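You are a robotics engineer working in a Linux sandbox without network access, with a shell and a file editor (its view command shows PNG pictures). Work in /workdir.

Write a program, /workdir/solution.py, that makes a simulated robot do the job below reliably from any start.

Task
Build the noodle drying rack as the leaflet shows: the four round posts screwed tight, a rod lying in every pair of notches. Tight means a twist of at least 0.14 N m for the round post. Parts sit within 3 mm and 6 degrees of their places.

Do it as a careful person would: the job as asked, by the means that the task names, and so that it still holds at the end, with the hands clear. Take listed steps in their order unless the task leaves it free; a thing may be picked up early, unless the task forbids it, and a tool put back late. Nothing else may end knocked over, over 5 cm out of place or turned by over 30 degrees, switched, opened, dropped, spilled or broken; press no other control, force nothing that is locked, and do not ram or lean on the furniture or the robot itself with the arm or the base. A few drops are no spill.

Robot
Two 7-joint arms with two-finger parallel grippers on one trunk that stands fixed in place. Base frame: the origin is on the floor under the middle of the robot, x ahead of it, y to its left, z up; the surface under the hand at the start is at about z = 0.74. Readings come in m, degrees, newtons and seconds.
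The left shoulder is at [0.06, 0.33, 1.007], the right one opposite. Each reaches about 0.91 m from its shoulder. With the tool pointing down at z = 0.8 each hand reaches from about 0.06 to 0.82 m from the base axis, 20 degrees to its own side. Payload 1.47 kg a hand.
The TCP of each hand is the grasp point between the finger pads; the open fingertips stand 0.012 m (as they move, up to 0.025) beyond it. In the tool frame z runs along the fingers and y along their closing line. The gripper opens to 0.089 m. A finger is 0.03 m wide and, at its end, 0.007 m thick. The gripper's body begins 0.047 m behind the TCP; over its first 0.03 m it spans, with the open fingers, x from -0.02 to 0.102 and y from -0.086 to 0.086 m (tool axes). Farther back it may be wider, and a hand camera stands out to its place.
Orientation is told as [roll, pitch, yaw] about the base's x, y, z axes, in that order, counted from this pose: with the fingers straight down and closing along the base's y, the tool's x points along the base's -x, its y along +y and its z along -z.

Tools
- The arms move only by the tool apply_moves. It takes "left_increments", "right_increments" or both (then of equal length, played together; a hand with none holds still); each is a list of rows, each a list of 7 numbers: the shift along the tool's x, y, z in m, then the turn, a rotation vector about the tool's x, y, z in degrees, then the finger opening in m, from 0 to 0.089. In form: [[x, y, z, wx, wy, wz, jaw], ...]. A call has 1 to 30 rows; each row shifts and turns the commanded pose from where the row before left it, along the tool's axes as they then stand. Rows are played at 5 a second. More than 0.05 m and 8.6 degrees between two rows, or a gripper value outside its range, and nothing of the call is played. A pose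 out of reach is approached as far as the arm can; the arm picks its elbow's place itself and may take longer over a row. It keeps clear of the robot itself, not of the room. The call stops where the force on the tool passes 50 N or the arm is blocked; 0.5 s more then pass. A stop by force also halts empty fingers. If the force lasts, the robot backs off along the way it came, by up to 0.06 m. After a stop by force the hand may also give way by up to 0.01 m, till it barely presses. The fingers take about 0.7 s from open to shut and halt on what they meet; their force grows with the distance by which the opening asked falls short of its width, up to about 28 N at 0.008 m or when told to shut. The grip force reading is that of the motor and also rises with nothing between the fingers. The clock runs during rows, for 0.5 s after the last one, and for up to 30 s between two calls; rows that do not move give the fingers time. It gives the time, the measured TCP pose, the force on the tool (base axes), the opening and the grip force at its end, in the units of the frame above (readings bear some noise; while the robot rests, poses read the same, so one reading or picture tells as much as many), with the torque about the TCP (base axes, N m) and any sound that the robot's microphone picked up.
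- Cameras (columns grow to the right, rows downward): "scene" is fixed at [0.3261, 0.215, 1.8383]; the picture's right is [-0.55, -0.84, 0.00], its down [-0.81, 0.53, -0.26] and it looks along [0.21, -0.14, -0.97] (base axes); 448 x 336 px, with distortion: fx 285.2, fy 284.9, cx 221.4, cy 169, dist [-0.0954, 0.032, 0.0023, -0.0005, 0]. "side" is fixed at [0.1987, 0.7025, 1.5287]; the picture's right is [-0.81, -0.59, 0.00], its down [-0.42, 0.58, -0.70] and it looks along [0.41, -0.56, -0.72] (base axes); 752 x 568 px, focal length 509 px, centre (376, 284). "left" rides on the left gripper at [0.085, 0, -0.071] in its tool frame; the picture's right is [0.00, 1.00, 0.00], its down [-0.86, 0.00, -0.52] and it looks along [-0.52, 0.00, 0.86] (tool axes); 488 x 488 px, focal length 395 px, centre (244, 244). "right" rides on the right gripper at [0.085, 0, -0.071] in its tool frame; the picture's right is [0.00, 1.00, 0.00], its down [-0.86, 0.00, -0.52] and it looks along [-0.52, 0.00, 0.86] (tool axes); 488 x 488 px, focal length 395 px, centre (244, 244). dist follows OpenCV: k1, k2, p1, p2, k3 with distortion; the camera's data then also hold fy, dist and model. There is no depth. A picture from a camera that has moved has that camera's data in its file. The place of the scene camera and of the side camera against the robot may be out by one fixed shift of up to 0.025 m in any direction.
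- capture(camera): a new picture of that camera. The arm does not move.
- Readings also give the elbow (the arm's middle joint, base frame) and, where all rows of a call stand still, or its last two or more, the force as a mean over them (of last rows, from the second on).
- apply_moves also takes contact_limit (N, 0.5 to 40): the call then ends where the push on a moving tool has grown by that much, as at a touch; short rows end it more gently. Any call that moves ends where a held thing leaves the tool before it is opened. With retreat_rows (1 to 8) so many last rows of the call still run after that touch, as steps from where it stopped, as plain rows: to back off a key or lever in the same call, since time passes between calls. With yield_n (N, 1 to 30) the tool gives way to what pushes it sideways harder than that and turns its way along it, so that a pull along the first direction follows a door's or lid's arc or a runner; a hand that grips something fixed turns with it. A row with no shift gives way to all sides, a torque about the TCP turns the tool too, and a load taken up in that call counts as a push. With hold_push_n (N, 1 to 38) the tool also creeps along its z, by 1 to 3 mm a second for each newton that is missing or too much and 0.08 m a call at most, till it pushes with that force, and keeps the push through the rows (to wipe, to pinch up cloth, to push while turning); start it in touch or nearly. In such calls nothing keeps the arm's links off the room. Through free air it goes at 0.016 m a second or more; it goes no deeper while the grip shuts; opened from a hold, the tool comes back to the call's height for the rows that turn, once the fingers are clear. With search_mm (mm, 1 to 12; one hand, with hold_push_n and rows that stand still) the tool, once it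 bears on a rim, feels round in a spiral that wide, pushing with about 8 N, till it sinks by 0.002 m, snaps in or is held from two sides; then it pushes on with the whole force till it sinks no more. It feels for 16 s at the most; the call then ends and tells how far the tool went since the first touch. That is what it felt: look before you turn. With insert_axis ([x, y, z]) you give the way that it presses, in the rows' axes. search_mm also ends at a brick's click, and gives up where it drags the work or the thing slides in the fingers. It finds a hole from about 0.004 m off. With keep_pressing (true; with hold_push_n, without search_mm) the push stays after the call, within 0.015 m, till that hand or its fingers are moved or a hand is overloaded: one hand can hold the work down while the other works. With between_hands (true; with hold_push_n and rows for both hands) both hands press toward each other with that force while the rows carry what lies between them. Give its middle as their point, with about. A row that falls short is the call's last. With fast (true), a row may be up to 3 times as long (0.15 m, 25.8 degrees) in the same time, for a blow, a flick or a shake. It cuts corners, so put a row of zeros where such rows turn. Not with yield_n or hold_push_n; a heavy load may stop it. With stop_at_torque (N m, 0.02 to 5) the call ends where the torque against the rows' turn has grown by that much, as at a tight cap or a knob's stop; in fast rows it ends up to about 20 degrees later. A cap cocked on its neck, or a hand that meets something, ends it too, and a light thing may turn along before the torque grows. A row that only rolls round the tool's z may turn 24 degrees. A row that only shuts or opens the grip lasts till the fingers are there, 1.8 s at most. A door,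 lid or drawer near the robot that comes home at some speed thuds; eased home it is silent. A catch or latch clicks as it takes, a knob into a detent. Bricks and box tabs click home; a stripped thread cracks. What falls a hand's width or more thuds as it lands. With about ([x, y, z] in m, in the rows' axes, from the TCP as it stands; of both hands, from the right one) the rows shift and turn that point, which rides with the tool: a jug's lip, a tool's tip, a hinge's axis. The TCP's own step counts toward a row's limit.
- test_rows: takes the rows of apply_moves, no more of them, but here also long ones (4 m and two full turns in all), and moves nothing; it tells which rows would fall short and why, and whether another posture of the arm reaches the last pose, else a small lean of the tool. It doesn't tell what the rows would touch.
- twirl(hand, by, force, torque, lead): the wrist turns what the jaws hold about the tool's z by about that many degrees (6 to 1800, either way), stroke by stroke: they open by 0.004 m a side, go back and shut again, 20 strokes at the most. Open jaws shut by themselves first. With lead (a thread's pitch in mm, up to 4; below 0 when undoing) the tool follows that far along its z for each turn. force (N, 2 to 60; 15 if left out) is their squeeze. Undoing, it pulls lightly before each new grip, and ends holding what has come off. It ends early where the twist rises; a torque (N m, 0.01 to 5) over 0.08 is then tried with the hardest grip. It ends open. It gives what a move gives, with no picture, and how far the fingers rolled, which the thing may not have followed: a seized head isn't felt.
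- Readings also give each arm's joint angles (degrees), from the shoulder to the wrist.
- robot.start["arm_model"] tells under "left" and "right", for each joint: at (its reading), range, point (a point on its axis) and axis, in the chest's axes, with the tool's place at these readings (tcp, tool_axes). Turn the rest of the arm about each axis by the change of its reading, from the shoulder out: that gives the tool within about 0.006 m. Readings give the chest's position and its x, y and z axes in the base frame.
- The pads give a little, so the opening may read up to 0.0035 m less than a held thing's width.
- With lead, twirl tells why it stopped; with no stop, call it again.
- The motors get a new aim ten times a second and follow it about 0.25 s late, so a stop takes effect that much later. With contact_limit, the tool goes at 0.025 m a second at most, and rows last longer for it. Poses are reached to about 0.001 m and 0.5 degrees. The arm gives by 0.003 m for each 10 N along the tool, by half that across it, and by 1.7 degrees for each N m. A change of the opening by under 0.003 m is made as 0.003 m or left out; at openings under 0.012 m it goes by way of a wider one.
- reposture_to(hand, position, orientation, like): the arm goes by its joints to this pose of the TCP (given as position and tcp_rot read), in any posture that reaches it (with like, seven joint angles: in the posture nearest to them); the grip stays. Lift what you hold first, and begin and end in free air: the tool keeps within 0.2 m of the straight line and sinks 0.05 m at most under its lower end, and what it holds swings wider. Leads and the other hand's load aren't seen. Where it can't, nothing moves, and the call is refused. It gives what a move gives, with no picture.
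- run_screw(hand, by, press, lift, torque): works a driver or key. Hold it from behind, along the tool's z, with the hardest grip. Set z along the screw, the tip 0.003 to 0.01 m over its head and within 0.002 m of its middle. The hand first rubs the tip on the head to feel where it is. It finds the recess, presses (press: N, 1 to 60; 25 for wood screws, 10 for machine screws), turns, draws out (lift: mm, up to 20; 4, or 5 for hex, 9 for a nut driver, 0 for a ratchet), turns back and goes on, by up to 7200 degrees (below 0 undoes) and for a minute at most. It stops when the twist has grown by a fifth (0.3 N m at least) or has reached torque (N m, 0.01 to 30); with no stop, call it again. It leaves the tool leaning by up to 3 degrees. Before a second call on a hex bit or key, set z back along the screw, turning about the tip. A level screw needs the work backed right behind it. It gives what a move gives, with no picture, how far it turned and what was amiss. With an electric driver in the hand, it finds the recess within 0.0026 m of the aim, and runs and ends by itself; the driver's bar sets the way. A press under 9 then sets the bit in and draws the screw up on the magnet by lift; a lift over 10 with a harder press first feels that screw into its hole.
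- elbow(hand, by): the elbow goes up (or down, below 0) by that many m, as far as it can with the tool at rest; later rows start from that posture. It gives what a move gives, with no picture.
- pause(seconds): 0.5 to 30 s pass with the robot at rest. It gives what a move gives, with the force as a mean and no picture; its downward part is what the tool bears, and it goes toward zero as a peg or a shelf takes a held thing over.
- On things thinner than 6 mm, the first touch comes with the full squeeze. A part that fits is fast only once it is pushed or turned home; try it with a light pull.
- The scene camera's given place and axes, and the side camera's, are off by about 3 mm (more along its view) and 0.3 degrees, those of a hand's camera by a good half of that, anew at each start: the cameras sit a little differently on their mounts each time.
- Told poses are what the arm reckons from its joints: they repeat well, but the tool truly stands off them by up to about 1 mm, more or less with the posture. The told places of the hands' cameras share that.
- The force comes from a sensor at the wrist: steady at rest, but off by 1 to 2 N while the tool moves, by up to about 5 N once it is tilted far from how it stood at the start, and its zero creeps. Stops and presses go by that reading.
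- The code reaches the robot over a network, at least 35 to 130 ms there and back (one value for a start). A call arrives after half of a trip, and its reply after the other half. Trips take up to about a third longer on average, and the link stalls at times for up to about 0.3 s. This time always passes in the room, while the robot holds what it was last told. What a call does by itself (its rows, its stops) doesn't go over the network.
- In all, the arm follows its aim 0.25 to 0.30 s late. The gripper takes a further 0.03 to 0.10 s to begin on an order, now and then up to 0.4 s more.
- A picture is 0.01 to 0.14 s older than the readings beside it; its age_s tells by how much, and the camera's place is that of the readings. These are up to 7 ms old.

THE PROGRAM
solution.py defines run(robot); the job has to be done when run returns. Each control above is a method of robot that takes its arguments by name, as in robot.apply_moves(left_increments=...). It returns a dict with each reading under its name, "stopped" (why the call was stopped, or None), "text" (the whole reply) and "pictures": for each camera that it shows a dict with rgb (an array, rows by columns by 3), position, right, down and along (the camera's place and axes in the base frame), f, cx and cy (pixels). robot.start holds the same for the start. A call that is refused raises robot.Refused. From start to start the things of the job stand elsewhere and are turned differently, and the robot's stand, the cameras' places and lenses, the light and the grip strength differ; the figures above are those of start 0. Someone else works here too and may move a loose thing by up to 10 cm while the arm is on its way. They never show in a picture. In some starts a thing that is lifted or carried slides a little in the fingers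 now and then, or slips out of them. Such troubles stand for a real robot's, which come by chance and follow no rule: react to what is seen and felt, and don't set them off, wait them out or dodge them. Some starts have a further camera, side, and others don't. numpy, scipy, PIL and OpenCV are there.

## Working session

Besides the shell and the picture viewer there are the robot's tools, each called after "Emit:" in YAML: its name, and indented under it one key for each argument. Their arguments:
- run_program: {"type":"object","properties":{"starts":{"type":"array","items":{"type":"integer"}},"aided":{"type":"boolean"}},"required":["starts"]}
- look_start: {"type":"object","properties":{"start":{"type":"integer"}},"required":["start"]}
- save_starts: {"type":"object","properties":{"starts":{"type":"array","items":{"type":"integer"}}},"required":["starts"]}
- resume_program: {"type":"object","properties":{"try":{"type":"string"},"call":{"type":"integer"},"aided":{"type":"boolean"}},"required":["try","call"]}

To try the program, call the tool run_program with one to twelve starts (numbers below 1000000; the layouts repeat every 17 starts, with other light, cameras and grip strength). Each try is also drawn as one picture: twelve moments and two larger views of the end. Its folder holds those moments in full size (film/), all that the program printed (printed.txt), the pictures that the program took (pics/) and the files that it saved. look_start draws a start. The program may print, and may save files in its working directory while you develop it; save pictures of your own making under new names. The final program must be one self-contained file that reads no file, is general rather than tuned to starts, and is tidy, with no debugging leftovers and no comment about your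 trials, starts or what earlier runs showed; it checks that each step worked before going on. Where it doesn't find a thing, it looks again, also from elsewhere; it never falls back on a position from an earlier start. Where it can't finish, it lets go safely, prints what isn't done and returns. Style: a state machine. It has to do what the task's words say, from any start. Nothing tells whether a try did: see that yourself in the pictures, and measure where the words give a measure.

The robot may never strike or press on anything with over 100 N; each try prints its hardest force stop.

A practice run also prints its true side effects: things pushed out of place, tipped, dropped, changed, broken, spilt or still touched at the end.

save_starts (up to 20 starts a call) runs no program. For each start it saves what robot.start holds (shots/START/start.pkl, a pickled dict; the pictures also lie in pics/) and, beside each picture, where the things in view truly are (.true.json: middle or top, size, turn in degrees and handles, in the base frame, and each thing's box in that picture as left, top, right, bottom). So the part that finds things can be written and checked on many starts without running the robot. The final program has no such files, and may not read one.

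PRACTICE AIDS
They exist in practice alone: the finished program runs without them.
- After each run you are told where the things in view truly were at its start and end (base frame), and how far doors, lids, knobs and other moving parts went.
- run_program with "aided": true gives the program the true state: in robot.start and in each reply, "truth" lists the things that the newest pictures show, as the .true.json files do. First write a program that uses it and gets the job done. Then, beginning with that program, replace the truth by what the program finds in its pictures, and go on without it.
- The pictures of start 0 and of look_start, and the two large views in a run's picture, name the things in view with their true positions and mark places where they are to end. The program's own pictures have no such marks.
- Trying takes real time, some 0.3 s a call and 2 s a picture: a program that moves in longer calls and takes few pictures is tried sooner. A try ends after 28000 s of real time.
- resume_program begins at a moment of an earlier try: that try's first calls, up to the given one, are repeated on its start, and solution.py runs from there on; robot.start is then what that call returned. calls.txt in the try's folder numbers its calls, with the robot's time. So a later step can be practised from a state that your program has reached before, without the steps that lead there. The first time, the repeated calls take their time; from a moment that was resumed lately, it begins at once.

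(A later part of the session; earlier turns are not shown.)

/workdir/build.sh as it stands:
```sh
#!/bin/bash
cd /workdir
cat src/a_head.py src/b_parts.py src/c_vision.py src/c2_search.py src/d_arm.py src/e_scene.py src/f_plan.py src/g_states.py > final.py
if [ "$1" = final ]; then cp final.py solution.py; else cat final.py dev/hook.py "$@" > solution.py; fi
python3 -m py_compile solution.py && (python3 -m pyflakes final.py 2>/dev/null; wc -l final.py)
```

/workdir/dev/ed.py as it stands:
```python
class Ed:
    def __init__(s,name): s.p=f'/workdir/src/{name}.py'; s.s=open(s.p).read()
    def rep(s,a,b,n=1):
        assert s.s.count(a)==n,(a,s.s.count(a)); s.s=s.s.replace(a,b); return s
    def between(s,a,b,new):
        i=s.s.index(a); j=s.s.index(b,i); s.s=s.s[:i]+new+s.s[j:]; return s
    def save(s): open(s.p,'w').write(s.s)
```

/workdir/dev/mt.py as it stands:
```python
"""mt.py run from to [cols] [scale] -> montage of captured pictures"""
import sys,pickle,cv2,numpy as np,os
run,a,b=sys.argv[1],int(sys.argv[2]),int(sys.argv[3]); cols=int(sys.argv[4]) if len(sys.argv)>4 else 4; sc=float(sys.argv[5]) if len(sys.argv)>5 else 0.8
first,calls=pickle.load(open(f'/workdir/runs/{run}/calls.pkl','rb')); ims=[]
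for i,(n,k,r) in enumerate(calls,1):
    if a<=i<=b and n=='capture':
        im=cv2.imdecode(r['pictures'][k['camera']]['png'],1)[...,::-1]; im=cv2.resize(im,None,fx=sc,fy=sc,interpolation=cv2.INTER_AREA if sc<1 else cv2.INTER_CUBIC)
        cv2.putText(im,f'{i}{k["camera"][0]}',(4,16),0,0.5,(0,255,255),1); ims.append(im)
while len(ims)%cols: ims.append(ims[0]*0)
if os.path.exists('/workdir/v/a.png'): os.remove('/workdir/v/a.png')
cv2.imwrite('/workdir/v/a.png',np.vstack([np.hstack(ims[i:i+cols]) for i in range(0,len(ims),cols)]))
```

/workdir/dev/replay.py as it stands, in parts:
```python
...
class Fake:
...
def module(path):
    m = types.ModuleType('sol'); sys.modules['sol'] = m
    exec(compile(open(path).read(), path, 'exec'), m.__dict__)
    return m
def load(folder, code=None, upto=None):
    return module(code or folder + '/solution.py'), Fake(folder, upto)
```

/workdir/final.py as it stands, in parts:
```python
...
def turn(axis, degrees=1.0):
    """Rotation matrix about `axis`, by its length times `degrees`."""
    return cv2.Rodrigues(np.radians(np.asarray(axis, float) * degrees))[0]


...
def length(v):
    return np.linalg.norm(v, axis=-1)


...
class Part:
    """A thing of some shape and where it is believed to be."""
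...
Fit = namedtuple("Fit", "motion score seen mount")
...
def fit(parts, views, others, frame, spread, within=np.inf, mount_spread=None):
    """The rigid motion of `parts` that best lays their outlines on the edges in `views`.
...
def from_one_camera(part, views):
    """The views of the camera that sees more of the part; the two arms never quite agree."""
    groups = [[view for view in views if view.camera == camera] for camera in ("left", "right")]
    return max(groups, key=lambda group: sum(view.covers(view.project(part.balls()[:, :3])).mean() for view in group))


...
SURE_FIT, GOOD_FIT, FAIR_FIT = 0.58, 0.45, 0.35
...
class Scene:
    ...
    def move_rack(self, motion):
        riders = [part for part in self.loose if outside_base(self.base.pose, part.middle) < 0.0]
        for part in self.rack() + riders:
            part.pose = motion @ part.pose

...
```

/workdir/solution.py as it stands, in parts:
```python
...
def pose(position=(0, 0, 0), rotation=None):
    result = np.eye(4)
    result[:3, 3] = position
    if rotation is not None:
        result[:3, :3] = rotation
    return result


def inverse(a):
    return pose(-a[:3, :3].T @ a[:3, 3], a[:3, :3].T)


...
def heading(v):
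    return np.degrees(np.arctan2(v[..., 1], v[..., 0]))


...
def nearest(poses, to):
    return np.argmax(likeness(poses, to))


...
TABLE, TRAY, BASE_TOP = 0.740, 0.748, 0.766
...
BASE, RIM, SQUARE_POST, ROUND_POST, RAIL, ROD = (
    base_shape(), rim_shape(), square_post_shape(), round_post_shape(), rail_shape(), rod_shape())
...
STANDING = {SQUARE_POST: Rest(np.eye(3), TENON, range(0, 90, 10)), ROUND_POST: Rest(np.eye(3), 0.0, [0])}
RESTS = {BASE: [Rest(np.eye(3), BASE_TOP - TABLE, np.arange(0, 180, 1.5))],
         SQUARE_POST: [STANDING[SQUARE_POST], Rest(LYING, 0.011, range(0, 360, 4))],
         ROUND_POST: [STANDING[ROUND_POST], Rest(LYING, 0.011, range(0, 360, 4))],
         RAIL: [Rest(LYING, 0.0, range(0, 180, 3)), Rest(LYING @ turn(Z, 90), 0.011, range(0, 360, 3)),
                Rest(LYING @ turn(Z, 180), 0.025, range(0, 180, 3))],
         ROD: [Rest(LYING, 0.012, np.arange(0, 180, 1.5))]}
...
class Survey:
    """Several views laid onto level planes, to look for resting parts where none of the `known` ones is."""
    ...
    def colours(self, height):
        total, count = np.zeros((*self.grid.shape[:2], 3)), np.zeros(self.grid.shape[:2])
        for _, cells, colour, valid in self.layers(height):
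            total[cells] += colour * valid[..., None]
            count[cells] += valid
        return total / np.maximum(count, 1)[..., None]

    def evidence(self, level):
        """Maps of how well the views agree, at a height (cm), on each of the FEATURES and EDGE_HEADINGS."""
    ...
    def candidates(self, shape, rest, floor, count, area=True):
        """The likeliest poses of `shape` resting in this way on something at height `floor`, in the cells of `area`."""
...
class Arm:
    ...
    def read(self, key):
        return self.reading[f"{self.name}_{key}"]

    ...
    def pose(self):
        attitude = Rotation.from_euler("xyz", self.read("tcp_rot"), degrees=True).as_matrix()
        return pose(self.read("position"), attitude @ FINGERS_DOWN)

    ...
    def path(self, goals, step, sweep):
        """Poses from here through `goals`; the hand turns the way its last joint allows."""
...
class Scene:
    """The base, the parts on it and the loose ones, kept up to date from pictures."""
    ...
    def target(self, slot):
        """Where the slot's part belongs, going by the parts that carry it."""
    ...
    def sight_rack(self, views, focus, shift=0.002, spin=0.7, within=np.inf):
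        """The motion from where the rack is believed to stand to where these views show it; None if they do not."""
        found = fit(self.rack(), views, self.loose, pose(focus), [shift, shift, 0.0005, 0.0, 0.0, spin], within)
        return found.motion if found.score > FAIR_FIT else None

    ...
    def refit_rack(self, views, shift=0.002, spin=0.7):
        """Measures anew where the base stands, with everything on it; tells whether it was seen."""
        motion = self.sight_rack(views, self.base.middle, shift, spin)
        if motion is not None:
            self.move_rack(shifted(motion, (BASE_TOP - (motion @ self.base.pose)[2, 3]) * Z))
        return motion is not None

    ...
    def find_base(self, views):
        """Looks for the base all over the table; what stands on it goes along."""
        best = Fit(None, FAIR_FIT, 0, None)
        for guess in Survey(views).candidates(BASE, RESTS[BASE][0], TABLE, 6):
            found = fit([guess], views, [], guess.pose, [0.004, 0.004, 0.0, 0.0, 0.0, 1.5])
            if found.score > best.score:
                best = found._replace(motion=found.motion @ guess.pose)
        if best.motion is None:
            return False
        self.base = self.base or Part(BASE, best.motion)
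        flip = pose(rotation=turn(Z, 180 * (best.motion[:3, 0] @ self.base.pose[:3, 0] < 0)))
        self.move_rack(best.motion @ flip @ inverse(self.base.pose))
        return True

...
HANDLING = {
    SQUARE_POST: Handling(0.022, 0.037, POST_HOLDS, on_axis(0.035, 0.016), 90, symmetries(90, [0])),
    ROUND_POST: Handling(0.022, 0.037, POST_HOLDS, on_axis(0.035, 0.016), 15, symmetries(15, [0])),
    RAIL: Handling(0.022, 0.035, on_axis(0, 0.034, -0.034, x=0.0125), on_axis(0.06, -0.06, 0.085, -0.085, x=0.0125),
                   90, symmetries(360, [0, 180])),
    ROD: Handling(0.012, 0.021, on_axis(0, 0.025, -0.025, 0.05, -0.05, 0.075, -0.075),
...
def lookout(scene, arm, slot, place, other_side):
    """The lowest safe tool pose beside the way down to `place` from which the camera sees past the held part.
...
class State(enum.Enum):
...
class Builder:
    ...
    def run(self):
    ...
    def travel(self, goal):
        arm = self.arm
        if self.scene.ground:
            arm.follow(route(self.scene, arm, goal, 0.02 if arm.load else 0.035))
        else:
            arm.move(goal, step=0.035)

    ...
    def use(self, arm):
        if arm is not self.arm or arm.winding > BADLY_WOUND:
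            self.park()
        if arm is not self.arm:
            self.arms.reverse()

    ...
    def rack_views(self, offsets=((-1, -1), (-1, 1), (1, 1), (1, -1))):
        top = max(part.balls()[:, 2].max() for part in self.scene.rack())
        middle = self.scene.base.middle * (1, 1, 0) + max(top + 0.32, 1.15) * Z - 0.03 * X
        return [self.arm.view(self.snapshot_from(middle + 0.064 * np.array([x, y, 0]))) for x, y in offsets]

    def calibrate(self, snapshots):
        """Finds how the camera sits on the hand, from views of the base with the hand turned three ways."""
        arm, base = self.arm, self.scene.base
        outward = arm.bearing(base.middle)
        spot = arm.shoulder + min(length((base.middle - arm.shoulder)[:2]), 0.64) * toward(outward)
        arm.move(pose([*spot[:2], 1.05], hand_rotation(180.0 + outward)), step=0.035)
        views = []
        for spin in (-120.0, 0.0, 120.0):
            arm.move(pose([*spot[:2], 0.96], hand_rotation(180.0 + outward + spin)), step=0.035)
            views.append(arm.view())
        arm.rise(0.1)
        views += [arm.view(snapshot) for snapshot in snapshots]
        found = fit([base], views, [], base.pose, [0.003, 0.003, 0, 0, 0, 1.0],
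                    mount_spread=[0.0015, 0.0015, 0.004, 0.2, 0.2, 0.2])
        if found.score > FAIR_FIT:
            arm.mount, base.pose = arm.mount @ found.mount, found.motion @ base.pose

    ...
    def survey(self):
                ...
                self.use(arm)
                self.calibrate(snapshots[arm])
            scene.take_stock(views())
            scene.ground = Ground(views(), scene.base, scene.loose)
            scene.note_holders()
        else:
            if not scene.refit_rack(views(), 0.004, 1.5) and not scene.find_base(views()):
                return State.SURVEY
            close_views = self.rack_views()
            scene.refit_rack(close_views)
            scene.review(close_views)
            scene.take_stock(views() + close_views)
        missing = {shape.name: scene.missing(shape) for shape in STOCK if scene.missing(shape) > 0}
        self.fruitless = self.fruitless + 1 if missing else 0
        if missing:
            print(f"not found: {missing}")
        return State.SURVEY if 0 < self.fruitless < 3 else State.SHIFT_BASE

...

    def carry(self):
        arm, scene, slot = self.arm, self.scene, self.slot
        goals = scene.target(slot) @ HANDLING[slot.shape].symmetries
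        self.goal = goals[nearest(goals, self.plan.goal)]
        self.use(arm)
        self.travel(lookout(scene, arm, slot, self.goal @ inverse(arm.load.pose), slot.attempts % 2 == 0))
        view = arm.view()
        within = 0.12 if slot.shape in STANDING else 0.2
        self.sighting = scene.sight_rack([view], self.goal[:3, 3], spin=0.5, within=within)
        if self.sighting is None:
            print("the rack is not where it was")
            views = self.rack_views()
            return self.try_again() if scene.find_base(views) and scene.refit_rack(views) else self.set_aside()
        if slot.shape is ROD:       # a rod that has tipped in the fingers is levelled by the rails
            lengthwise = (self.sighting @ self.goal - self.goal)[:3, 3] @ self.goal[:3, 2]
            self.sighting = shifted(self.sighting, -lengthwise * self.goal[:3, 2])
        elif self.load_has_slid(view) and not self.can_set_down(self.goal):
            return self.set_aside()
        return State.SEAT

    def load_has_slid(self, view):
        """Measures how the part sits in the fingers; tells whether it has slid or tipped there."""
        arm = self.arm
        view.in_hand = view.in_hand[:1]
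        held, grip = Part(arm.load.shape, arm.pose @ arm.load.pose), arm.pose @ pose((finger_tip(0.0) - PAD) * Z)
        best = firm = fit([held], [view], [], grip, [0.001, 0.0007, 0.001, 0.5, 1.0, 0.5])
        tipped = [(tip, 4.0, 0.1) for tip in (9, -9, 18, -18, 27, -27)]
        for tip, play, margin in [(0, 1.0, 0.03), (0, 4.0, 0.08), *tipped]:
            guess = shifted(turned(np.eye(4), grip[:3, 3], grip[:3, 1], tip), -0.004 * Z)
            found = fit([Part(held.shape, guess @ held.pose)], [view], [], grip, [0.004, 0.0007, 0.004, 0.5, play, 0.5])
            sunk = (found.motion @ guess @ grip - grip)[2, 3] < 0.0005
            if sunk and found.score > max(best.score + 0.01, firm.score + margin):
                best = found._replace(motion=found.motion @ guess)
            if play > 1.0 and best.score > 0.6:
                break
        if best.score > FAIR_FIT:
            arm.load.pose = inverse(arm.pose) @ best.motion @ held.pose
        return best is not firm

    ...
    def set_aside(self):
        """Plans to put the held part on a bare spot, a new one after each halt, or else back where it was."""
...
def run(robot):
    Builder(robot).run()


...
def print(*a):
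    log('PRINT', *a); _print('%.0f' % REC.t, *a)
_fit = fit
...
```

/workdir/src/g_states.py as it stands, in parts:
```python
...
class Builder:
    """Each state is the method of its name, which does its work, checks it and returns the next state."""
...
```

```bash
cd /workdir; grep -n "twist \|TIGHTEN\|PRINT" runs/038_start3052/log.txt | cut -c1-150; n=$(grep "not where it was" runs/038_start3052/log.txt | head -1 | awk '{print $1}'); dev/lg 038_start3052 $((n-3)) $((n+16)) 170
```

```text
187: 107   221.7 PRINT stopped while trying to bring it over its place and look at both: stopped in row 6 (right hand): the held thing left the tool; 
190: 108   222.7 PRINT a square post slipped out of the fingers
318: 179   363.9 PRINT the rack is not where it was
719: 395   777.1 TIGHTEN right step 5, round post at [0.125, 0.085, 0.111] on the base
786: 459   906.0     twist 0.040
817: 488   956.1     twist 0.049
870: 539  1046.9     twist 0.209
933: 567  1090.4 TIGHTEN right step 5, round post at [0.125, -0.085, 0.111] on the base
1008: 639  1257.9     twist 0.138
1035: 664  1292.4     twist 0.159
1062: 689  1327.5     twist 0.184
1083: 701  1346.2 PRINT stopped while trying to bring it over its place and look at both: stopped in row 17 (right hand): the held thing left the tool
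1086: 702  1347.2 PRINT a round post slipped out of the fingers
1237: 787  1508.8 TIGHTEN right step 5, round post at [-0.125, 0.085, 0.111] on the base
1286: 833  1634.0     twist 0.191
1322: 852  1667.8 TIGHTEN right step 5, round post at [-0.125, -0.085, 0.111] on the base
1381: 908  1810.6     twist 0.173
1860:1137  2196.6 PRINT the rack is built
 176 357.5 l 1 p [0.6217 0.019 0.7974] [-0.4 38.1 120.5] F [-0.5 0.1 0.6] T [0.03 -0.03 0.04] w 0.0221 j [ 5 27 -88] 
 177 358.7 l 3 p [0.6211 0.0187 0.8321] [-0.4 38.0 120.4] F [-0.6 -0.2 0.2] T [0.09 -0.01 0.04] w 0.0221 j [ 7 24 -83] 
 177 358.7 CARRY left step 2 square post at [-0.125 0.085 0.0]
 178 363.9 l 22 p [0.5505 0.0567 0.9102] [-0.1 -51.4 80.2] F [1.1 -0.1 -0.4] T [0.0 0.11 0.12] w 0.0221 j [ 51 -8 -50] 
 179 363.9 fit base 3 views 1 score 0.00 0 at [0.5148 0.0857 0.766 ] d [0. 0. 0.] [0. 0. 0.]
 179 363.9 PRINT the rack is not where it was
 180 371.4 l 30 p [0.49 -0.0706 1.1035] [-0.2 27.9 159.2] F [0.6 -0.2 0.3] T [0.06 0.14 -0.02] w 0.0221 j [55 -8 33] 
 182 373.6 l 7 p [0.4883 0.0552 1.1037] [-0.1 28.2 164.6] F [0.3 -0.9 0.3] T [0.13 0.11 0.04] w 0.0221 j [ 53 -15 31] 
 184 375.8 l 7 p [0.617 0.0537 1.1026] [0.0 28.2 167.1] F [0.3 -0.4 0.2] T [0.06 0.1 0.02] w 0.0221 j [ 48 -21 18] 
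 186 378.0 l 7 p [0.617 -0.0716 1.103] [-0.1 27.9 162.8] F [-0.1 -0.4 0.3] T [0.07 0.07 0.03] w 0.0221 j [ 50 -16 22] 
 187 378.0 fit base 1 views 4 score 0.25 785 at [0.658 0.174 0.766] d [2.4 0.9 0. ] [0. 0. 1.4]
 187 378.0 fit base 1 views 4 score 0.26 802 at [0.662 0.112 0.766] d [-1.2 -0.4 0. ] [0. 0. 0.1]
 187 378.0 fit base 1 views 4 score 0.28 791 at [0.65 0.112 0.766] d [ 1.2 -0.4 0. ] [0. 0. 0.1]
 187 378.0 fit base 1 views 4 score 0.28 762 at [0.652 0.142 0.766] d [-0.8 1.3 0. ] [0. 0. 0.]
 187 378.0 fit base 1 views 4 score 0.27 764 at [0.662 0.142 0.766] d [-1.3 1.3 0. ] [0. 0. 0.1]
 187 378.0 fit base 1 views 4 score 0.25 764 at [0.678 0.112 0.766] d [ 4. -0.3 0. ] [0. 0. 1.5]
 187 378.0 SET_ASIDE left step 2 square post at [-0.125 0.085 0.0]
 188 378.0 PUT_DOWN left step 2 square post at [-0.125 0.085 0.0]
 189 383.6 l 18 p [0.6425 -0.0903 1.104] [-33.3 -32.1 65.6] F [1.0 -0.3 0.5] T [0.01 0.22 0.06] w 0.0221 j [ 53 -11 -68] 
 190 387.6 l 17 p [0.6509 -0.0951 0.9099] [-0.1 -51.6 20.2] F [1.9 -0.2 0.4] T [-0.01 0.29 0.09] w 0.0221 j [ 56 -14 -80] 
 191 389.8 l 8 p [0.6508 -0.0957 0.8807] [0.0 -51.6 20.1] F [1.2 -0.3 0.3] T [0.0 0.21 0.07] w 0.0221 j [ 56 -15 -77] cl4.0 
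 192 392.3 l 9 p [0.6509 -0.0962 0.8756] [-0.1 -51.6 20.2] F [1.5 -0.2 1.3] T [-0.01 0.2 0.06] w 0.0221 j [ 56 -15 -77] cl3.0 TOUCH 9
 193 393.7 l 3 p [0.6509 -0.0962 0.8757] [-0.1 -51.6 20.2] F [1.4 -0.1 0.8] T [-0.01 0.23 0.07] w 0.0372 j [ 56 -15 -77] 
 194 395.1 l 4 p [0.6288 -0.1033 0.8937] [-0.1 -51.6 20.2] F [1.3 -0.5 0.7] T [0.02 0.22 0.1] w 0.0372 j [ 58 -14 -76] 
 195 396.4 l 4 p [0.6288 -0.1038 0.9395] [-0.1 -51.6 20.2] F [1.2 0.0 0.7] T [-0.03 0.2 0.03] w 0.0372 j [ 58 -13 -81] 
```

```bash
cd /workdir; python3 dev/mt.py 038_start3052 179 187 3 0.7
```

```text
(no output)
```

View /workdir/v/a.png

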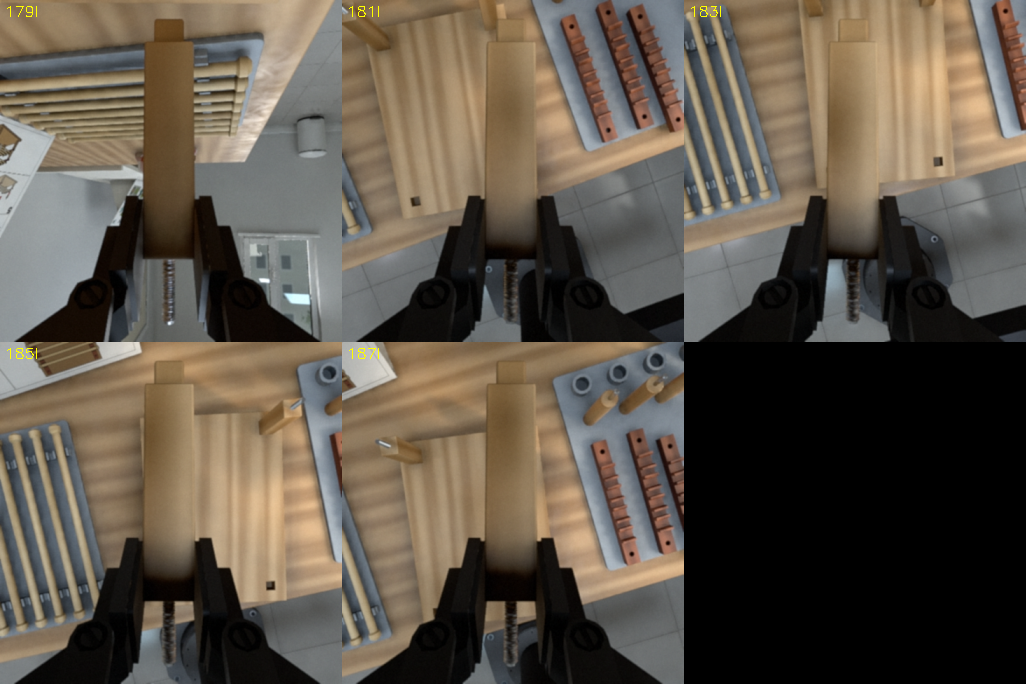

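```bash
cd /workdir; python3 - <<'EOF'
exec(open('dev/ed.py').read())
e=Ed('g_states')
e.between('''    def carry(self):''','''        if slot.shape is ROD:       # a rod that has tipped''','''    def carry(self):
        scene, slot = self.scene, self.slot
        self.use(self.arm)
        view = self.sight_goal()
        if self.sighting is None:       # the rack has been moved, or the camera looks past it
            if not self.find_rack():
                return self.set_aside()
            view = self.sight_goal()
            self.sighting = np.eye(4) if self.sighting is None else self.sighting
''')
e.rep('''    def load_has_slid(self, view):''','''    def sight_goal(self):
        """Brings the held part beside its slot and measures the rack from there; returns the view."""
        arm, scene, slot = self.arm, self.scene, self.slot
        goals = scene.target(slot) @ HANDLING[slot.shape].symmetries
        self.goal = goals[nearest(goals, self.plan.goal)]
        self.travel(lookout(scene, arm, slot, self.goal @ inverse(arm.load.pose), slot.attempts % 2 == 0))
        view, within = arm.view(), 0.12 if slot.shape in STANDING else 0.2
        self.sighting = scene.sight_rack([view], self.goal[:3, 3], spin=0.5, within=within)
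        return view

    def load_has_slid(self, view):''')
e.rep('''    def calibrate(self, snapshots):''','''    def find_rack(self):
        """Looks from above for a rack that may have moved; tells whether it was seen."""
        views = self.rack_views()
        return self.scene.find_base(views) and self.scene.refit_rack(views)

    def calibrate(self, snapshots):''')
e.rep('''        views = self.rack_views()
        return State.SHIFT_BASE if scene.find_base(views) and scene.refit_rack(views) else State.SURVEY
''','''        return State.SHIFT_BASE if self.find_rack() else State.SURVEY
''')
e.save()
e=Ed('e_scene')
e.rep('''        for guess in Survey(views).candidates(BASE, RESTS[BASE][0], TABLE, 6):
''','''        for guess in Survey(views).candidates(BASE, RESTS[BASE][0], TABLE, 6) + ([self.base] if self.base else []):
''')
e.save()
EOF
./build.sh; cat > dev/r10.py <<'EOF'
import sys; sys.path.insert(0,'/workdir/dev')
import replay,numpy as np,pickle
m=replay.module('/workdir/runs/038_start3052/solution.py'); r=replay.Fake('/workdir/runs/038_start3052',188)
fb=m.Scene.find_base
def find_base(sc,views):
    if r.i>180:
        print('true',sc.base.pose[:3,3],m.heading(sc.base.pose[:3,0]))
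        S=m.Survey(views)
        for g in S.candidates(m.BASE,m.RESTS[m.BASE][0],m.TABLE,30)+[sc.base]:
            f=m._fit([g],views,[],g.pose,[0.004,0.004,0,0,0,1.5]); print(g.pose[:2,3],round(m.heading(g.pose[:3,0])),'%.2f'%f.score)
        import cv2
        cv2.imwrite('/workdir/v/b.png',cv2.resize(np.hstack([S.colours(0.766).clip(0,255).astype(np.uint8)[::-1,::-1,::-1][:,190:570],np.dstack([S.evidence(77)['wood'][::-1,::-1][:,190:570]]*3)]),None,fx=1.6,fy=1.6))
        raise KeyboardInterrupt
    return fb(sc,views)
m.Scene.find_base=find_base
m.run(r,dump=False)
EOF
python3 dev/r10.py
```

```text
2309 final.py
222 stopped while trying to bring it over its place and look at both: stopped in row 6 (right hand): the held thing left the tool; the commanded pose is now the measured one
223 a square post slipped out of the fingers
364 the rack is not where it was
true [ 0.6231 -0.0197  0.766 ] -9.995781894638375
[0.658 0.174] 178 0.25
[0.662 0.112] 0 0.26
[0.65  0.112] 0 0.28
[0.652 0.142] 0 0.28
[0.662 0.142] 0 0.27
[0.678 0.112] 178 0.25
[0.69  0.112] 0 0.23
[0.626 0.11 ] 0 0.25
[0.626 0.174] 0 0.22
[ 0.622 -0.02 ] 171 0.64
[0.704 0.112] 0 0.23
[0.68  0.144] 178 0.24
[0.726 0.112] 3 0.20
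[0.644 0.09 ] 0 0.25
[0.624 0.144] 178 0.26
[0.602 0.174] 0 0.25
[0.69  0.174] 0 0.20
[0.692 0.142] 0 0.23
[0.708 0.174] 178 0.20
[0.702 0.142] 0 0.22
[0.65 0.16] 172 0.17
[0.648 0.128] 172 0.20
[0.602 0.144] 178 0.28
[0.734 0.142] 178 0.18
[ 0.642 -0.114] 0 0.22
[ 0.628 -0.114] 178 0.18
[0.626 0.09 ] 0 0.24
[0.65 0.08] 0 0.22
[0.722 0.172] 178 0.17
[0.626 0.08 ] 0 0.21
[ 0.6231 -0.0197] -10 0.64
sim 378s real 61s cpu 86s calls 187 surveys 2 halts 1 shifts 1 twists []
```

View /workdir/v/b.png

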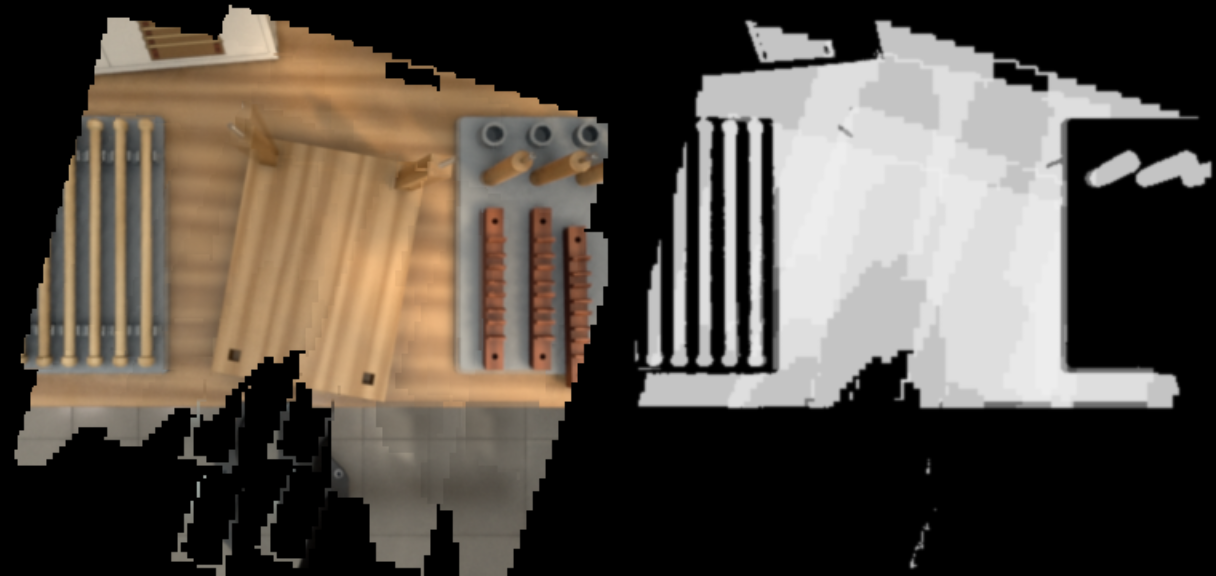

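```bash
cd /workdir; cat dev/fb.py; cat > dev/r11.py <<'EOF'
import sys,glob; sys.path.insert(0,'/workdir/dev')
import replay,numpy as np,pickle
for run in sorted(glob.glob('/workdir/runs/03[178]_*')+glob.glob('/workdir/runs/025_*'))[int(sys.argv[1])::2]:
    m=replay.module('/workdir/final.py'); r=replay.Fake(run)
    def find_base(sc,views):
        S=m.Survey(views)
        out=['%.2f'%m.fit([g],views,[],g.pose,[0.004,0.004,0,0,0,1.5]).score for g in S.candidates(m.BASE,m.RESTS[m.BASE][0],m.TABLE,8)]
        print(run[14:],*out,flush=True); raise KeyboardInterrupt
    m.Scene.find_base=find_base
    try: m.run(r)
    except KeyboardInterrupt: pass
EOF
python3 dev/r11.py 0 & python3 dev/r11.py 1; wait
```

```text
exec(open('/workdir/dev/slib.py').read())
for name in ('027_start7_52','027_start13_51'):
    sc,views=stock_case(name); b=sc.base.pose.copy(); n=Scene()
    print(name,n.find_base(views),np.round((n.base.pose-b)[:3,3]*1000,1))
    n.base=Part(BASE,b); n.take_stock(views); n.ground=Ground(views,n.base,n.loose); n.note_holders()
    print({s.name:n.missing(s) for s in STOCK}, len(n.obstacles()), len(n.obstacles(n.base)), next(pushes(n,arms),None) is not None)
025_start120 0.56 0.30 0.31 0.33 0.34 0.27 0.26 0.25
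025_start119 0.59 0.31 0.30 0.23 0.21 0.22 0.43 0.20
025_start122 0.49 0.29 0.29 0.27 0.31 0.18 0.29 0.22
025_start121 0.54 0.18 0.21 0.18 0.29 0.21 0.28 0.36
025_start124 0.48 0.35 0.15 0.48 0.23 0.27 0.31 0.17
025_start123 0.65 0.25 0.20 0.19 0.42 0.31 0.18 0.20
025_start126 0.69 0.39 0.42 0.36 0.39 0.34 0.35 0.28
025_start128 0.53 0.35 0.28 0.31 0.32 0.28 0.36 0.30
025_start132 0.53 0.34 0.32 0.32 0.26 0.28 0.26 0.24
025_start131 0.58 0.27 0.27 0.27 0.38 0.23 0.21 0.23
025_start134 0.59 0.39 0.40 0.37 0.39 0.24 0.25 0.20
025_start133 0.46 0.28 0.25 0.25 0.25 0.24 0.23 0.32
031_start136 0.56 0.34 0.34 0.32 0.26 0.22 0.22 0.25
031_start135 0.54 0.34 0.38 0.33 0.29 0.30 0.20 0.26
037_start147 0.76 0.35 0.33 0.31 0.30 0.28 0.38 0.27
037_start140 0.61 0.23 0.22 0.21 0.33 0.19 0.45 0.19
037_start149 0.53 0.34 0.32 0.42 0.33 0.28 0.30 0.30
037_start148 0.46 0.46 0.25 0.47 0.24 0.28 0.19 0.19
037_start151 0.64 0.41 0.39 0.36 0.22 0.20 0.28 0.17
037_start150 0.60 0.30 0.28 0.28 0.28 0.37 0.28 0.35
037_start3052 0.58 0.31 0.29 0.27 0.32 0.29 0.24 0.29
037_start152 0.70 0.23 0.30 0.36 0.29 0.37 0.36 0.24
037_start3071 0.52 0.52 0.31 0.26 0.26 0.25 0.25 0.26
037_start3060 0.68 0.38 0.36 0.26 0.25 0.21 0.23 0.24
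037_start3095 0.68 0.34 0.34 0.34 0.35 0.19 0.31 0.16
037_start3074 0.50 0.47 0.26 0.26 0.28 0.28 0.25 0.25
038_start151 0.68 0.42 0.38 0.35 0.35 0.23 0.21 0.30
038_start136 0.54 0.34 0.30 0.26 0.26 0.21 0.21 0.21
038_start3074 0.48 0.45 0.27 0.26 0.26 0.22 0.26 0.20
038_start3052 0.56 0.30 0.30 0.28 0.31 0.25 0.27 0.23
```

```bash
cd /workdir; cat > dev/r11.py <<'EOF'
import sys,glob; sys.path.insert(0,'/workdir/dev')
import replay,numpy as np,pickle
for run in sys.argv[1:]:
    m=replay.module('/workdir/final.py'); r=replay.Fake('/workdir/runs/'+run)
    def find_base(sc,views):
        S=m.Survey(views); print(run)
        for g in S.candidates(m.BASE,m.RESTS[m.BASE][0],m.TABLE,14):
            f=m.fit([g],views,[],g.pose,[0.004,0.004,0,0,0,1.5]); P=f.motion@g.pose
            per=[m.fit([m.Part(m.BASE,P)],[v for v in views if v.camera==c],[],P,[0.003,0.003,0,0,0,1]) for c in ('left','right')]
            if f.score>0.33: print('  ',np.round(g.pose[:2,3],3),round(m.heading(g.pose[:3,0])),'->',np.round(P[:2,3],3),round(m.heading(P[:3,0])),'%.2f'%f.score,f.seen,['%.2f/%d'%(p.score,p.seen) for p in per],flush=True)
        raise KeyboardInterrupt
    m.Scene.find_base=find_base
    try: m.run(r)
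    except KeyboardInterrupt: pass
EOF
python3 dev/r11.py 025_start124 037_start148 037_start3071 025_start126 > /tmp/a.txt & python3 dev/r11.py 037_start3074 037_start140 025_start133 025_start119; wait; cat /tmp/a.txt
```

```text
037_start3074
   [0.698 0.038] 99 -> [0.698 0.04 ] 99 0.50 2042 ['0.58/1100', '0.64/933']
   [0.7   0.022] 99 -> [0.699 0.037] 99 0.47 2038 ['0.58/1100', '0.64/933']
   [0.61  0.556] 3 -> [0.607 0.557] 3 0.34 833 ['0.35/832', '0.00/0']
   [0.632 0.558] 3 -> [0.626 0.558] 3 0.36 795 ['0.36/795', '0.00/0']
037_start140
   [0.516 0.092] 10 -> [0.515 0.091] 11 0.61 2220 ['0.70/1408', '0.60/794']
   [0.52  0.426] 178 -> [0.518 0.416] 178 0.45 1326 ['0.45/1326', '0.00/0']
   [0.552 0.144] 98 -> [0.547 0.139] 101 0.40 2091 ['0.39/1452', '0.51/627']
   [0.506 0.426] 178 -> [0.513 0.416] 178 0.40 1317 ['0.45/1326', '0.00/0']
025_start133
   [0.698 0.04 ] 99 -> [0.7   0.039] 99 0.46 2047 ['0.64/1106', '0.72/939']
025_start119
   [0.558 0.046] 81 -> [0.557 0.047] 81 0.59 2226 ['0.66/1251', '0.72/968']
   [0.512 0.342] 0 -> [0.512 0.341] 0 0.43 1423 ['0.43/1381', '0.80/30']
   [0.514 0.376] 0 -> [0.511 0.383] 0 0.36 1206 ['0.36/1206', '0.00/0']
   [0.524 0.092] 171 -> [0.524 0.092] 171 0.36 2035 ['0.44/1224', '0.32/803']
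025_start124
   [ 0.548 -0.05 ] 86 -> [ 0.55 -0.05] 85 0.48 2331 ['0.73/986', '0.55/1323']
   [0.564 0.246] 0 -> [0.562 0.238] 0 0.35 1895 ['0.39/1609', '0.62/287']
   [ 0.55  -0.034] 86 -> [ 0.55 -0.05] 85 0.48 2331 ['0.73/986', '0.55/1323']
037_start148
   [ 0.628 -0.014] 84 -> [ 0.629 -0.015] 84 0.46 2020 ['0.61/986', '0.55/959']
   [ 0.628 -0.03 ] 84 -> [ 0.629 -0.015] 84 0.46 2007 ['0.61/986', '0.55/959']
   [0.63  0.002] 84 -> [ 0.629 -0.015] 84 0.47 2022 ['0.61/986', '0.55/959']
   [0.632 0.298] 0 -> [0.625 0.297] -1 0.38 1822 ['0.40/1572', '0.65/243']
   [0.608 0.51 ] 0 -> [0.609 0.51 ] -1 0.36 991 ['0.36/991', '0.00/0']
037_start3071
   [0.632 0.044] 106 -> [0.63  0.043] 106 0.52 1985 ['0.72/1122', '0.60/855']
   [0.626 0.06 ] 106 -> [0.63  0.044] 106 0.52 1987 ['0.72/1122', '0.60/855']
   [0.654 0.554] 0 -> [0.648 0.556] 0 0.37 775 ['0.37/775', '0.00/0']
025_start126
   [0.66  0.108] 88 -> [0.661 0.108] 89 0.69 2029 ['0.72/1274', '0.69/756']
   [0.662 0.142] 88 -> [0.662 0.142] 89 0.39 2033 ['0.44/1373', '0.32/670']
   [0.66  0.124] 88 -> [0.661 0.121] 89 0.42 2000 ['0.46/1289', '0.44/723']
   [0.662 0.176] 90 -> [0.662 0.175] 89 0.36 1900 ['0.36/1466', '0.34/433']
   [0.618 0.426] 0 -> [0.612 0.416] 0 0.39 1301 ['0.39/1303', '0.00/0']
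   [0.66  0.058] 90 -> [0.66  0.058] 89 0.34 2006 ['0.36/1210', '0.37/833']
   [0.662 0.196] 90 -> [0.663 0.186] 89 0.35 1865 ['0.36/1448', '0.34/423']
```

```bash
cd /workdir; python3 - <<'EOF'
exec(open('dev/ed.py').read())
e=Ed('e_scene')
e.between('''        best = Fit(None, FAIR_FIT, 0, None)
        for guess in Survey''','''    def is_borne''','''        def match(guess, views):
            found = fit([guess], views, [], guess.pose, [0.004, 0.004, 0.0, 0.0, 0.0, 1.5])
            return found.score * (found.seen > 300), Part(BASE, found.motion @ guess.pose)

        guesses = Survey(views).candidates(BASE, RESTS[BASE][0], TABLE, 16) + ([self.base] if self.base else [])
        score, best = max((match(guess, from_one_camera(guess, views)) for guess in guesses),
                          key=lambda entry: entry[0], default=(0.0, None))
        if score < FAIR_FIT:
            return False
        where = match(best, views)[1].pose
        self.base = self.base or Part(BASE, where)
        flip = pose(rotation=turn(Z, 180 * (where[:3, 0] @ self.base.pose[:3, 0] < 0)))
        self.move_rack(where @ flip @ inverse(self.base.pose))
        return True

''')
e.save()
EOF
./build.sh; cat > dev/r11.py <<'EOF'
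"""every find_base call of recorded runs: new result against old"""
import sys,glob,time,copy; sys.path.insert(0,'/workdir/dev')
import replay,numpy as np,pickle,io,contextlib
new=replay.module('/workdir/final.py')
for run in sorted(glob.glob('/workdir/runs/03[178]_*')+glob.glob('/workdir/runs/025_*'))[int(sys.argv[1])::2]:
    m=replay.module(run+'/solution.py'); r=replay.Fake(run,190 if '038_start3052' in run else 95)
    old=m.Scene.find_base; out=[]
    def find_base(sc,views):
        s2=new.Scene()
        if sc.base: s2.base=new.Part(new.BASE,sc.base.pose.copy())
        sco=[]; f0=new.fit
        def fit(*a,**k):
            f=f0(*a,**k); sco.append((f.score*(f.seen>300),(f.motion@a[0][0].pose)[:2,3])); return f
        new.fit=fit; t=time.process_time(); ok2=s2.find_base(views); t=time.process_time()-t; new.fit=f0
        ok=old(sc,views)
        d=[new.length(p-s2.base.pose[:2,3]) for s,p in sco[:-1]]
        out.append('%s%s %.1fmm %.2f/%.2f %.0fs'%('TF'[not ok],'TF'[not ok2],1000*new.length((sc.base.pose-s2.base.pose)[:3,3]),max(s for s,_ in sco[:-1]),max(s for (s,_),x in zip(sco,d) if x>0.006),t))
        return ok
    m.Scene.find_base=find_base
    with contextlib.redirect_stdout(io.StringIO()): m.run(r,dump=False)
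    print(run[14:],*out,sep=' | ',flush=True)
EOF
timeout 570 python3 dev/r11.py 0 & timeout 570 python3 dev/r11.py 1; wait
```

```text
2312 final.py
025_start119 | TT 0.0mm 0.66/0.44 3s | TT 0.0mm 0.87/0.51 2s
025_start120 | TT 0.0mm 0.58/0.41 3s | TT 0.0mm 0.78/0.24 2s
025_start121 | TT 0.0mm 0.79/0.39 3s | TT 0.0mm 0.88/0.47 3s | TT 0.0mm 0.90/0.52 2s
025_start123 | TT 0.0mm 0.67/0.47 3s | TT 0.0mm 0.82/0.44 2s
025_start126 | TT 0.0mm 0.72/0.46 3s | TT 0.0mm 0.78/0.40 2s
025_start131 | TT 0.4mm 0.77/0.40 3s | TT 0.0mm 0.86/0.44 2s
025_start122 | TT 0.0mm 0.51/0.37 2s
025_start133 | TT 0.0mm 0.64/0.35 3s | TT 0.0mm 0.73/0.37 2s | TT 0.0mm 0.81/0.41 2s
025_start124 | TT 0.0mm 0.55/0.39 3s
025_start128 | TT 0.0mm 0.72/0.41 3s | TT 0.0mm 0.90/0.27 2s
025_start132 | TT 0.0mm 0.63/0.39 3s
```

```bash
cd /workdir; sed -i "s#sorted(glob.glob('/workdir/runs/03\[178\]_\*')+glob.glob('/workdir/runs/025_\*'))#sorted(glob.glob('/workdir/runs/03[178]_*'))[::-1]#" dev/r11.py; timeout 570 python3 dev/r11.py 0 & timeout 570 python3 dev/r11.py 1; wait
```

```text
038_start3074 | TT 0.0mm 0.60/0.34 3s | TT 0.0mm 0.79/0.45 3s | TT 0.0mm 0.78/0.44 2s
038_start3052 | TT 0.0mm 0.75/0.41 3s | TT 0.0mm 0.86/0.45 2s | FT 0.1mm 0.64/0.28 3s
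038_start136 | TT 0.0mm 0.69/0.42 3s | TT 0.0mm 0.84/0.43 3s
037_start3074 | TT 0.0mm 0.58/0.36 3s | TT 0.0mm 0.79/0.48 2s | TT 0.0mm 0.79/0.45 2s
038_start151 | TT 0.0mm 0.78/0.44 3s | TT 0.0mm 0.77/0.44 2s
037_start3060 | TT 0.0mm 0.72/0.39 3s | TT 0.0mm 0.90/0.49 2s
037_start3095 | TT 0.0mm 0.70/0.39 3s | TT 0.0mm 0.86/0.46 2s
037_start152 | TT 0.0mm 0.70/0.40 3s | TT 0.0mm 0.82/0.44 2s | TT 0.0mm 0.85/0.47 2s
037_start3071 | TT 0.1mm 0.72/0.44 3s | TT 0.0mm 0.91/0.51 2s
037_start150 | TT 0.0mm 0.61/0.37 3s | TT 0.0mm 0.81/0.44 3s | TT 0.0mm 0.79/0.44 2s
037_start3052 | TT 0.0mm 0.79/0.42 3s | TT 0.0mm 0.81/0.25 3s
037_start151 | TT 0.0mm 0.75/0.43 3s | TT 0.0mm 0.80/0.44 2s
```

```bash
cd /workdir; cat > dev/blind.py <<'EOF'

# ==== DEV: some lookouts see nothing
_sight_goal = Builder.sight_goal
def sight_goal(self):
    view = _sight_goal(self)
    if self.scene.slots.index(self.slot) % 3 == 0:
        print('BLIND', self.slot); self.sighting = None
    return view
Builder.sight_goal = sight_goal
EOF
./build.sh dev/blind.py; sed -n '/    def carry/,/def load_has_slid/p' src/g_states.py
```

```text
2312 final.py
    def carry(self):
        scene, slot = self.scene, self.slot
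        self.use(self.arm)
        view = self.sight_goal()
        if self.sighting is None:       # the rack has been moved, or the camera looks past it
            if not self.find_rack():
                return self.set_aside()
            view = self.sight_goal()
            self.sighting = np.eye(4) if self.sighting is None else self.sighting
        if slot.shape is ROD:       # a rod that has tipped in the fingers is levelled by the rails
            lengthwise = (self.sighting @ self.goal - self.goal)[:3, 3] @ self.goal[:3, 2]
            self.sighting = shifted(self.sighting, -lengthwise * self.goal[:3, 2])
        elif self.load_has_slid(view) and not self.can_set_down(self.goal):
            return self.set_aside()
        return State.SEAT

    def sight_goal(self):
        """Brings the held part beside its slot and measures the rack from there; returns the view."""
        arm, scene, slot = self.arm, self.scene, self.slot
        goals = scene.target(slot) @ HANDLING[slot.shape].symmetries
        self.goal = goals[nearest(goals, self.plan.goal)]
        self.travel(lookout(scene, arm, slot, self.goal @ inverse(arm.load.pose), slot.attempts % 2 == 0))
        view, within = arm.view(), 0.12 if slot.shape in STANDING else 0.2
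        self.sighting = scene.sight_rack([view], self.goal[:3, 3], spin=0.5, within=within)
        return view

    def load_has_slid(self, view):
```

Emit:
run_program:
  starts: [3052,149]
  aided: true

```text
start 3052: the program ran to its end; ended at 2802 s after 1541 calls; force stops 0; side effects: none; picture: runs/039_start3052/film.png
truly, at the start (base frame, m): noodle rack base middle [0.658, -0.022, 0.753], turned -1.0 degrees; square post middle [0.793, -0.24, 0.817], turned -90.0 degrees; square post middle [0.793, -0.3, 0.817], turned -90.0 degrees; square post middle [0.793, -0.36, 0.817], turned -90.0 degrees; square post middle [0.793, -0.42, 0.817], turned -90.0 degrees; notched rail middle [0.598, -0.24, 0.76], turned -90.0 degrees; notched rail middle [0.598, -0.3, 0.76], turned -90.0 degrees; notched rail middle [0.575, -0.346, 0.76], turned -89.0 degrees; notched rail middle [0.565, -0.467, 0.76], turned -71.0 degrees; drying rod middle [0.655, 0.422, 0.762], turned 0.0 degrees; drying rod middle [0.655, 0.39, 0.762], turned 0.0 degrees; drying rod middle [0.655, 0.358, 0.762], turned 0.0 degrees; drying rod middle [0.655, 0.326, 0.762], turned 0.0 degrees; drying rod middle [0.655, 0.294, 0.762], turned 0.0 degrees; drying rod middle [0.655, 0.262, 0.762], turned 0.0 degrees; drying rod middle [0.655, 0.23, 0.762], turned 0.0 degrees
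truly, at the end (base frame, m): noodle rack base middle [0.623, -0.019, 0.753], turned -10.0 degrees; square post middle [0.761, 0.043, 0.82], turned -103.0 degrees; square post middle [0.731, -0.125, 0.82], turned -103.0 degrees; square post middle [0.515, 0.087, 0.82], turned -13.0 degrees; square post middle [0.485, -0.081, 0.82], turned -104.0 degrees; notched rail middle [0.5, 0.004, 0.873], turned -10.0 degrees; notched rail middle [0.746, -0.042, 0.984], turned -10.0 degrees; notched rail middle [0.5, 0.002, 0.984], turned -10.0 degrees; notched rail middle [0.747, -0.04, 0.873], turned 169.0 degrees; drying rod middle [0.655, 0.422, 0.762], turned 0.0 degrees; drying rod middle [0.626, 0.383, 0.765], turned -5.0 degrees; drying rod middle [0.62, -0.038, 0.994], turned -10.0 degrees; drying rod middle [0.615, -0.07, 0.994], turned -10.0 degrees; drying rod middle [0.633, 0.031, 0.883], turned -10.0 degrees; drying rod middle [0.627, -0.002, 0.883], turned -10.0 degrees; drying rod middle [0.62, -0.036, 0.883], turned -10.0 degrees
158 BLIND step 2, square post at [0.125, 0.085, 0.0] on the base
177 BLIND step 2, square post at [0.125, 0.085, 0.0] on the base
292 BLIND step 2, square post at [-0.125, -0.085, 0.0] on the base
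308 BLIND step 2, square post at [-0.125, -0.085, 0.0] on the base
452 BLIND step 4, rod at [0.0, -0.051, 0.117] on the base
467 BLIND step 4, rod at [0.0, -0.051, 0.117] on the base
575 BLIND step 4, rod at [0.0, 0.051, 0.117] on the base
591 BLIND step 4, rod at [0.0, 0.051, 0.117] on the base
936 BLIND step 5, round post at [0.125, -0.085, 0.111] on the base
954 BLIND step 5, round post at [0.125, -0.085, 0.111] on the base
1306 stopped while trying to bring it over its place and look at both: stopped in row 9 (right hand): the held thing left the tool; the commanded pose is now the measured one
1307 a round post slipped out of the fingers
1660 BLIND step 6, rail at [0.125, 0.0, 0.206] on the base
1682 BLIND step 6, rail at [0.125, 0.0, 0.206] on the base
1848 stopped while trying to bring it over its place and look at both: stopped in row 6 (left hand): the held thing left the tool; the commanded pose is now the measured one
1849 a rod slipped out of the fingers
1953 BLIND step 7, rod at [0.0, 0.017, 0.228] on the base
2086 BLIND step 7, rod at [0.0, 0.017, 0.228] on the base
2211 BLIND step 7, rod at [0.0, 0.017, 0.228] on the base
2378 BLIND step 7, rod at [0.0, 0.017, 0.228] on the base
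2510 BLIND step 7, rod at [0.0, 0.017, 0.228] on the base
2640 BLIND step 7, rod at [0.0, 0.017, 0.228] on the base
2764 BLIND step 7, rod at [0.0, 0.017, 0.228] on the base
2802 not done: step 7, rod at [0.0, 0.017, 0.228] on the base is missing
not done: step 7, rod at [0.0, 0.051, 0.228] on the base is missing
sim 2802s real 1958s cpu 202s calls 1541 surveys 10 halts 2 shifts 1 twists [0.16, 0.2, 0.22, 0.19, 0.22]

start 149: the program ran to its end; ended at 2896 s after 1543 calls; force stops 1, the hardest at 72 N; side effects: none; picture: runs/039_start149/film.png
truly, at the start (base frame, m): noodle rack base middle [0.519, 0.071, 0.753], turned -91.0 degrees; square post middle [0.643, -0.14, 0.817], turned -90.0 degrees; square post middle [0.643, -0.2, 0.817], turned -90.0 degrees; square post middle [0.643, -0.26, 0.817], turned -90.0 degrees; square post middle [0.643, -0.32, 0.817], turned -90.0 degrees; notched rail middle [0.448, -0.14, 0.76], turned -90.0 degrees; notched rail middle [0.448, -0.2, 0.76], turned -90.0 degrees; notched rail middle [0.448, -0.26, 0.76], turned -90.0 degrees; notched rail middle [0.448, -0.32, 0.76], turned -90.0 degrees; drying rod middle [0.497, 0.527, 0.762], turned -1.0 degrees; drying rod middle [0.497, 0.495, 0.762], turned -1.0 degrees; drying rod middle [0.497, 0.463, 0.762], turned -1.0 degrees; drying rod middle [0.497, 0.431, 0.762], turned -1.0 degrees; drying rod middle [0.496, 0.399, 0.762], turned -1.0 degrees; drying rod middle [0.496, 0.367, 0.762], turned -1.0 degrees; drying rod middle [0.496, 0.335, 0.762], turned -1.0 degrees
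truly, at the end (base frame, m): noodle rack base middle [0.559, 0.074, 0.753], turned -106.0 degrees; square post middle [0.675, 0.171, 0.82], turned -109.0 degrees; square post middle [0.512, 0.218, 0.82], turned -19.0 degrees; square post middle [0.606, -0.069, 0.82], turned -109.0 degrees; square post middle [0.443, -0.023, 0.821], turned -106.0 degrees; notched rail middle [0.594, 0.194, 0.873], turned -105.0 degrees; notched rail middle [0.525, -0.047, 0.873], turned -105.0 degrees; notched rail middle [0.448, -0.26, 0.76], turned -90.0 degrees; notched rail middle [0.448, -0.32, 0.76], turned -90.0 degrees; drying rod middle [0.498, 0.527, 0.762], turned -1.0 degrees; drying rod middle [0.497, 0.495, 0.762], turned -1.0 degrees; drying rod middle [0.511, 0.088, 0.883], turned -106.0 degrees; drying rod middle [0.497, 0.432, 0.762], turned -1.0 degrees; drying rod middle [0.496, 0.401, 0.762], turned -1.0 degrees; drying rod middle [0.544, 0.081, 0.883], turned -106.0 degrees; drying rod middle [0.576, 0.072, 0.883], turned -106.0 degrees
 [0.125, -0.085, 0.111] on the base
1735 step 5, round post at [0.125, -0.085, 0.111] on the base: it does not go in
1739 BLIND step 5, round post at [0.125, -0.085, 0.111] on the base
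1760 BLIND step 5, round post at [0.125, -0.085, 0.111] on the base
1764 step 5, round post at [0.125, -0.085, 0.111] on the base: it does not go in
1768 BLIND step 5, round post at [0.125, -0.085, 0.111] on the base
1786 BLIND step 5, round post at [0.125, -0.085, 0.111] on the base
1790 step 5, round post at [0.125, -0.085, 0.111] on the base: it does not go in
1829 BLIND step 5, round post at [0.125, -0.085, 0.111] on the base
1847 BLIND step 5, round post at [0.125, -0.085, 0.111] on the base
1850 step 5, round post at [0.125, -0.085, 0.111] on the base: it does not go in
1853 BLIND step 5, round post at [0.125, -0.085, 0.111] on the base
1872 BLIND step 5, round post at [0.125, -0.085, 0.111] on the base
1876 step 5, round post at [0.125, -0.085, 0.111] on the base: it does not go in
1878 BLIND step 5, round post at [0.125, -0.085, 0.111] on the base
1895 BLIND step 5, round post at [0.125, -0.085, 0.111] on the base
1899 step 5, round post at [0.125, -0.085, 0.111] on the base: it does not go in
1917 a round post is not where it was seen
2008 BLIND step 5, round post at [0.125, -0.085, 0.111] on the base
2028 BLIND step 5, round post at [0.125, -0.085, 0.111] on the base
2513 step 5, round post at [-0.125, 0.085, 0.111] on the base: no way to get a part there
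2560 step 5, round post at [-0.125, 0.085, 0.111] on the base: no way to get a part there
2636 step 5, round post at [-0.125, 0.085, 0.111] on the base: no way to get a part there
2708 step 5, round post at [-0.125, 0.085, 0.111] on the base: no way to get a part there
2786 step 5, round post at [-0.125, 0.085, 0.111] on the base: no way to get a part there
2896 not done: step 4, rod at [0.0, -0.051, 0.117] on the base is out of its place
not done: step 5, round post at [-0.125, 0.085, 0.111] on the base is missing
not done: step 6, rail at [-0.125, 0.0, 0.206] on the base is missing
not done: step 6, rail at [0.125, 0.0, 0.206] on the base is missing
not done: step 7, rod at [0.0, -0.051, 0.228] on the base is missing
not done: step 7, rod at [0.0, -0.017, 0.228] on the base is missing
not done: step 7, rod at [0.0, 0.017, 0.228] on the base is missing
not done: step 7, rod at [0.0, 0.051, 0.228] on the base is missing
sim 2896s real 2145s cpu 465s calls 1543 surveys 12 halts 2 shifts 0 twists [0.24, 0.23, 0.21]
```

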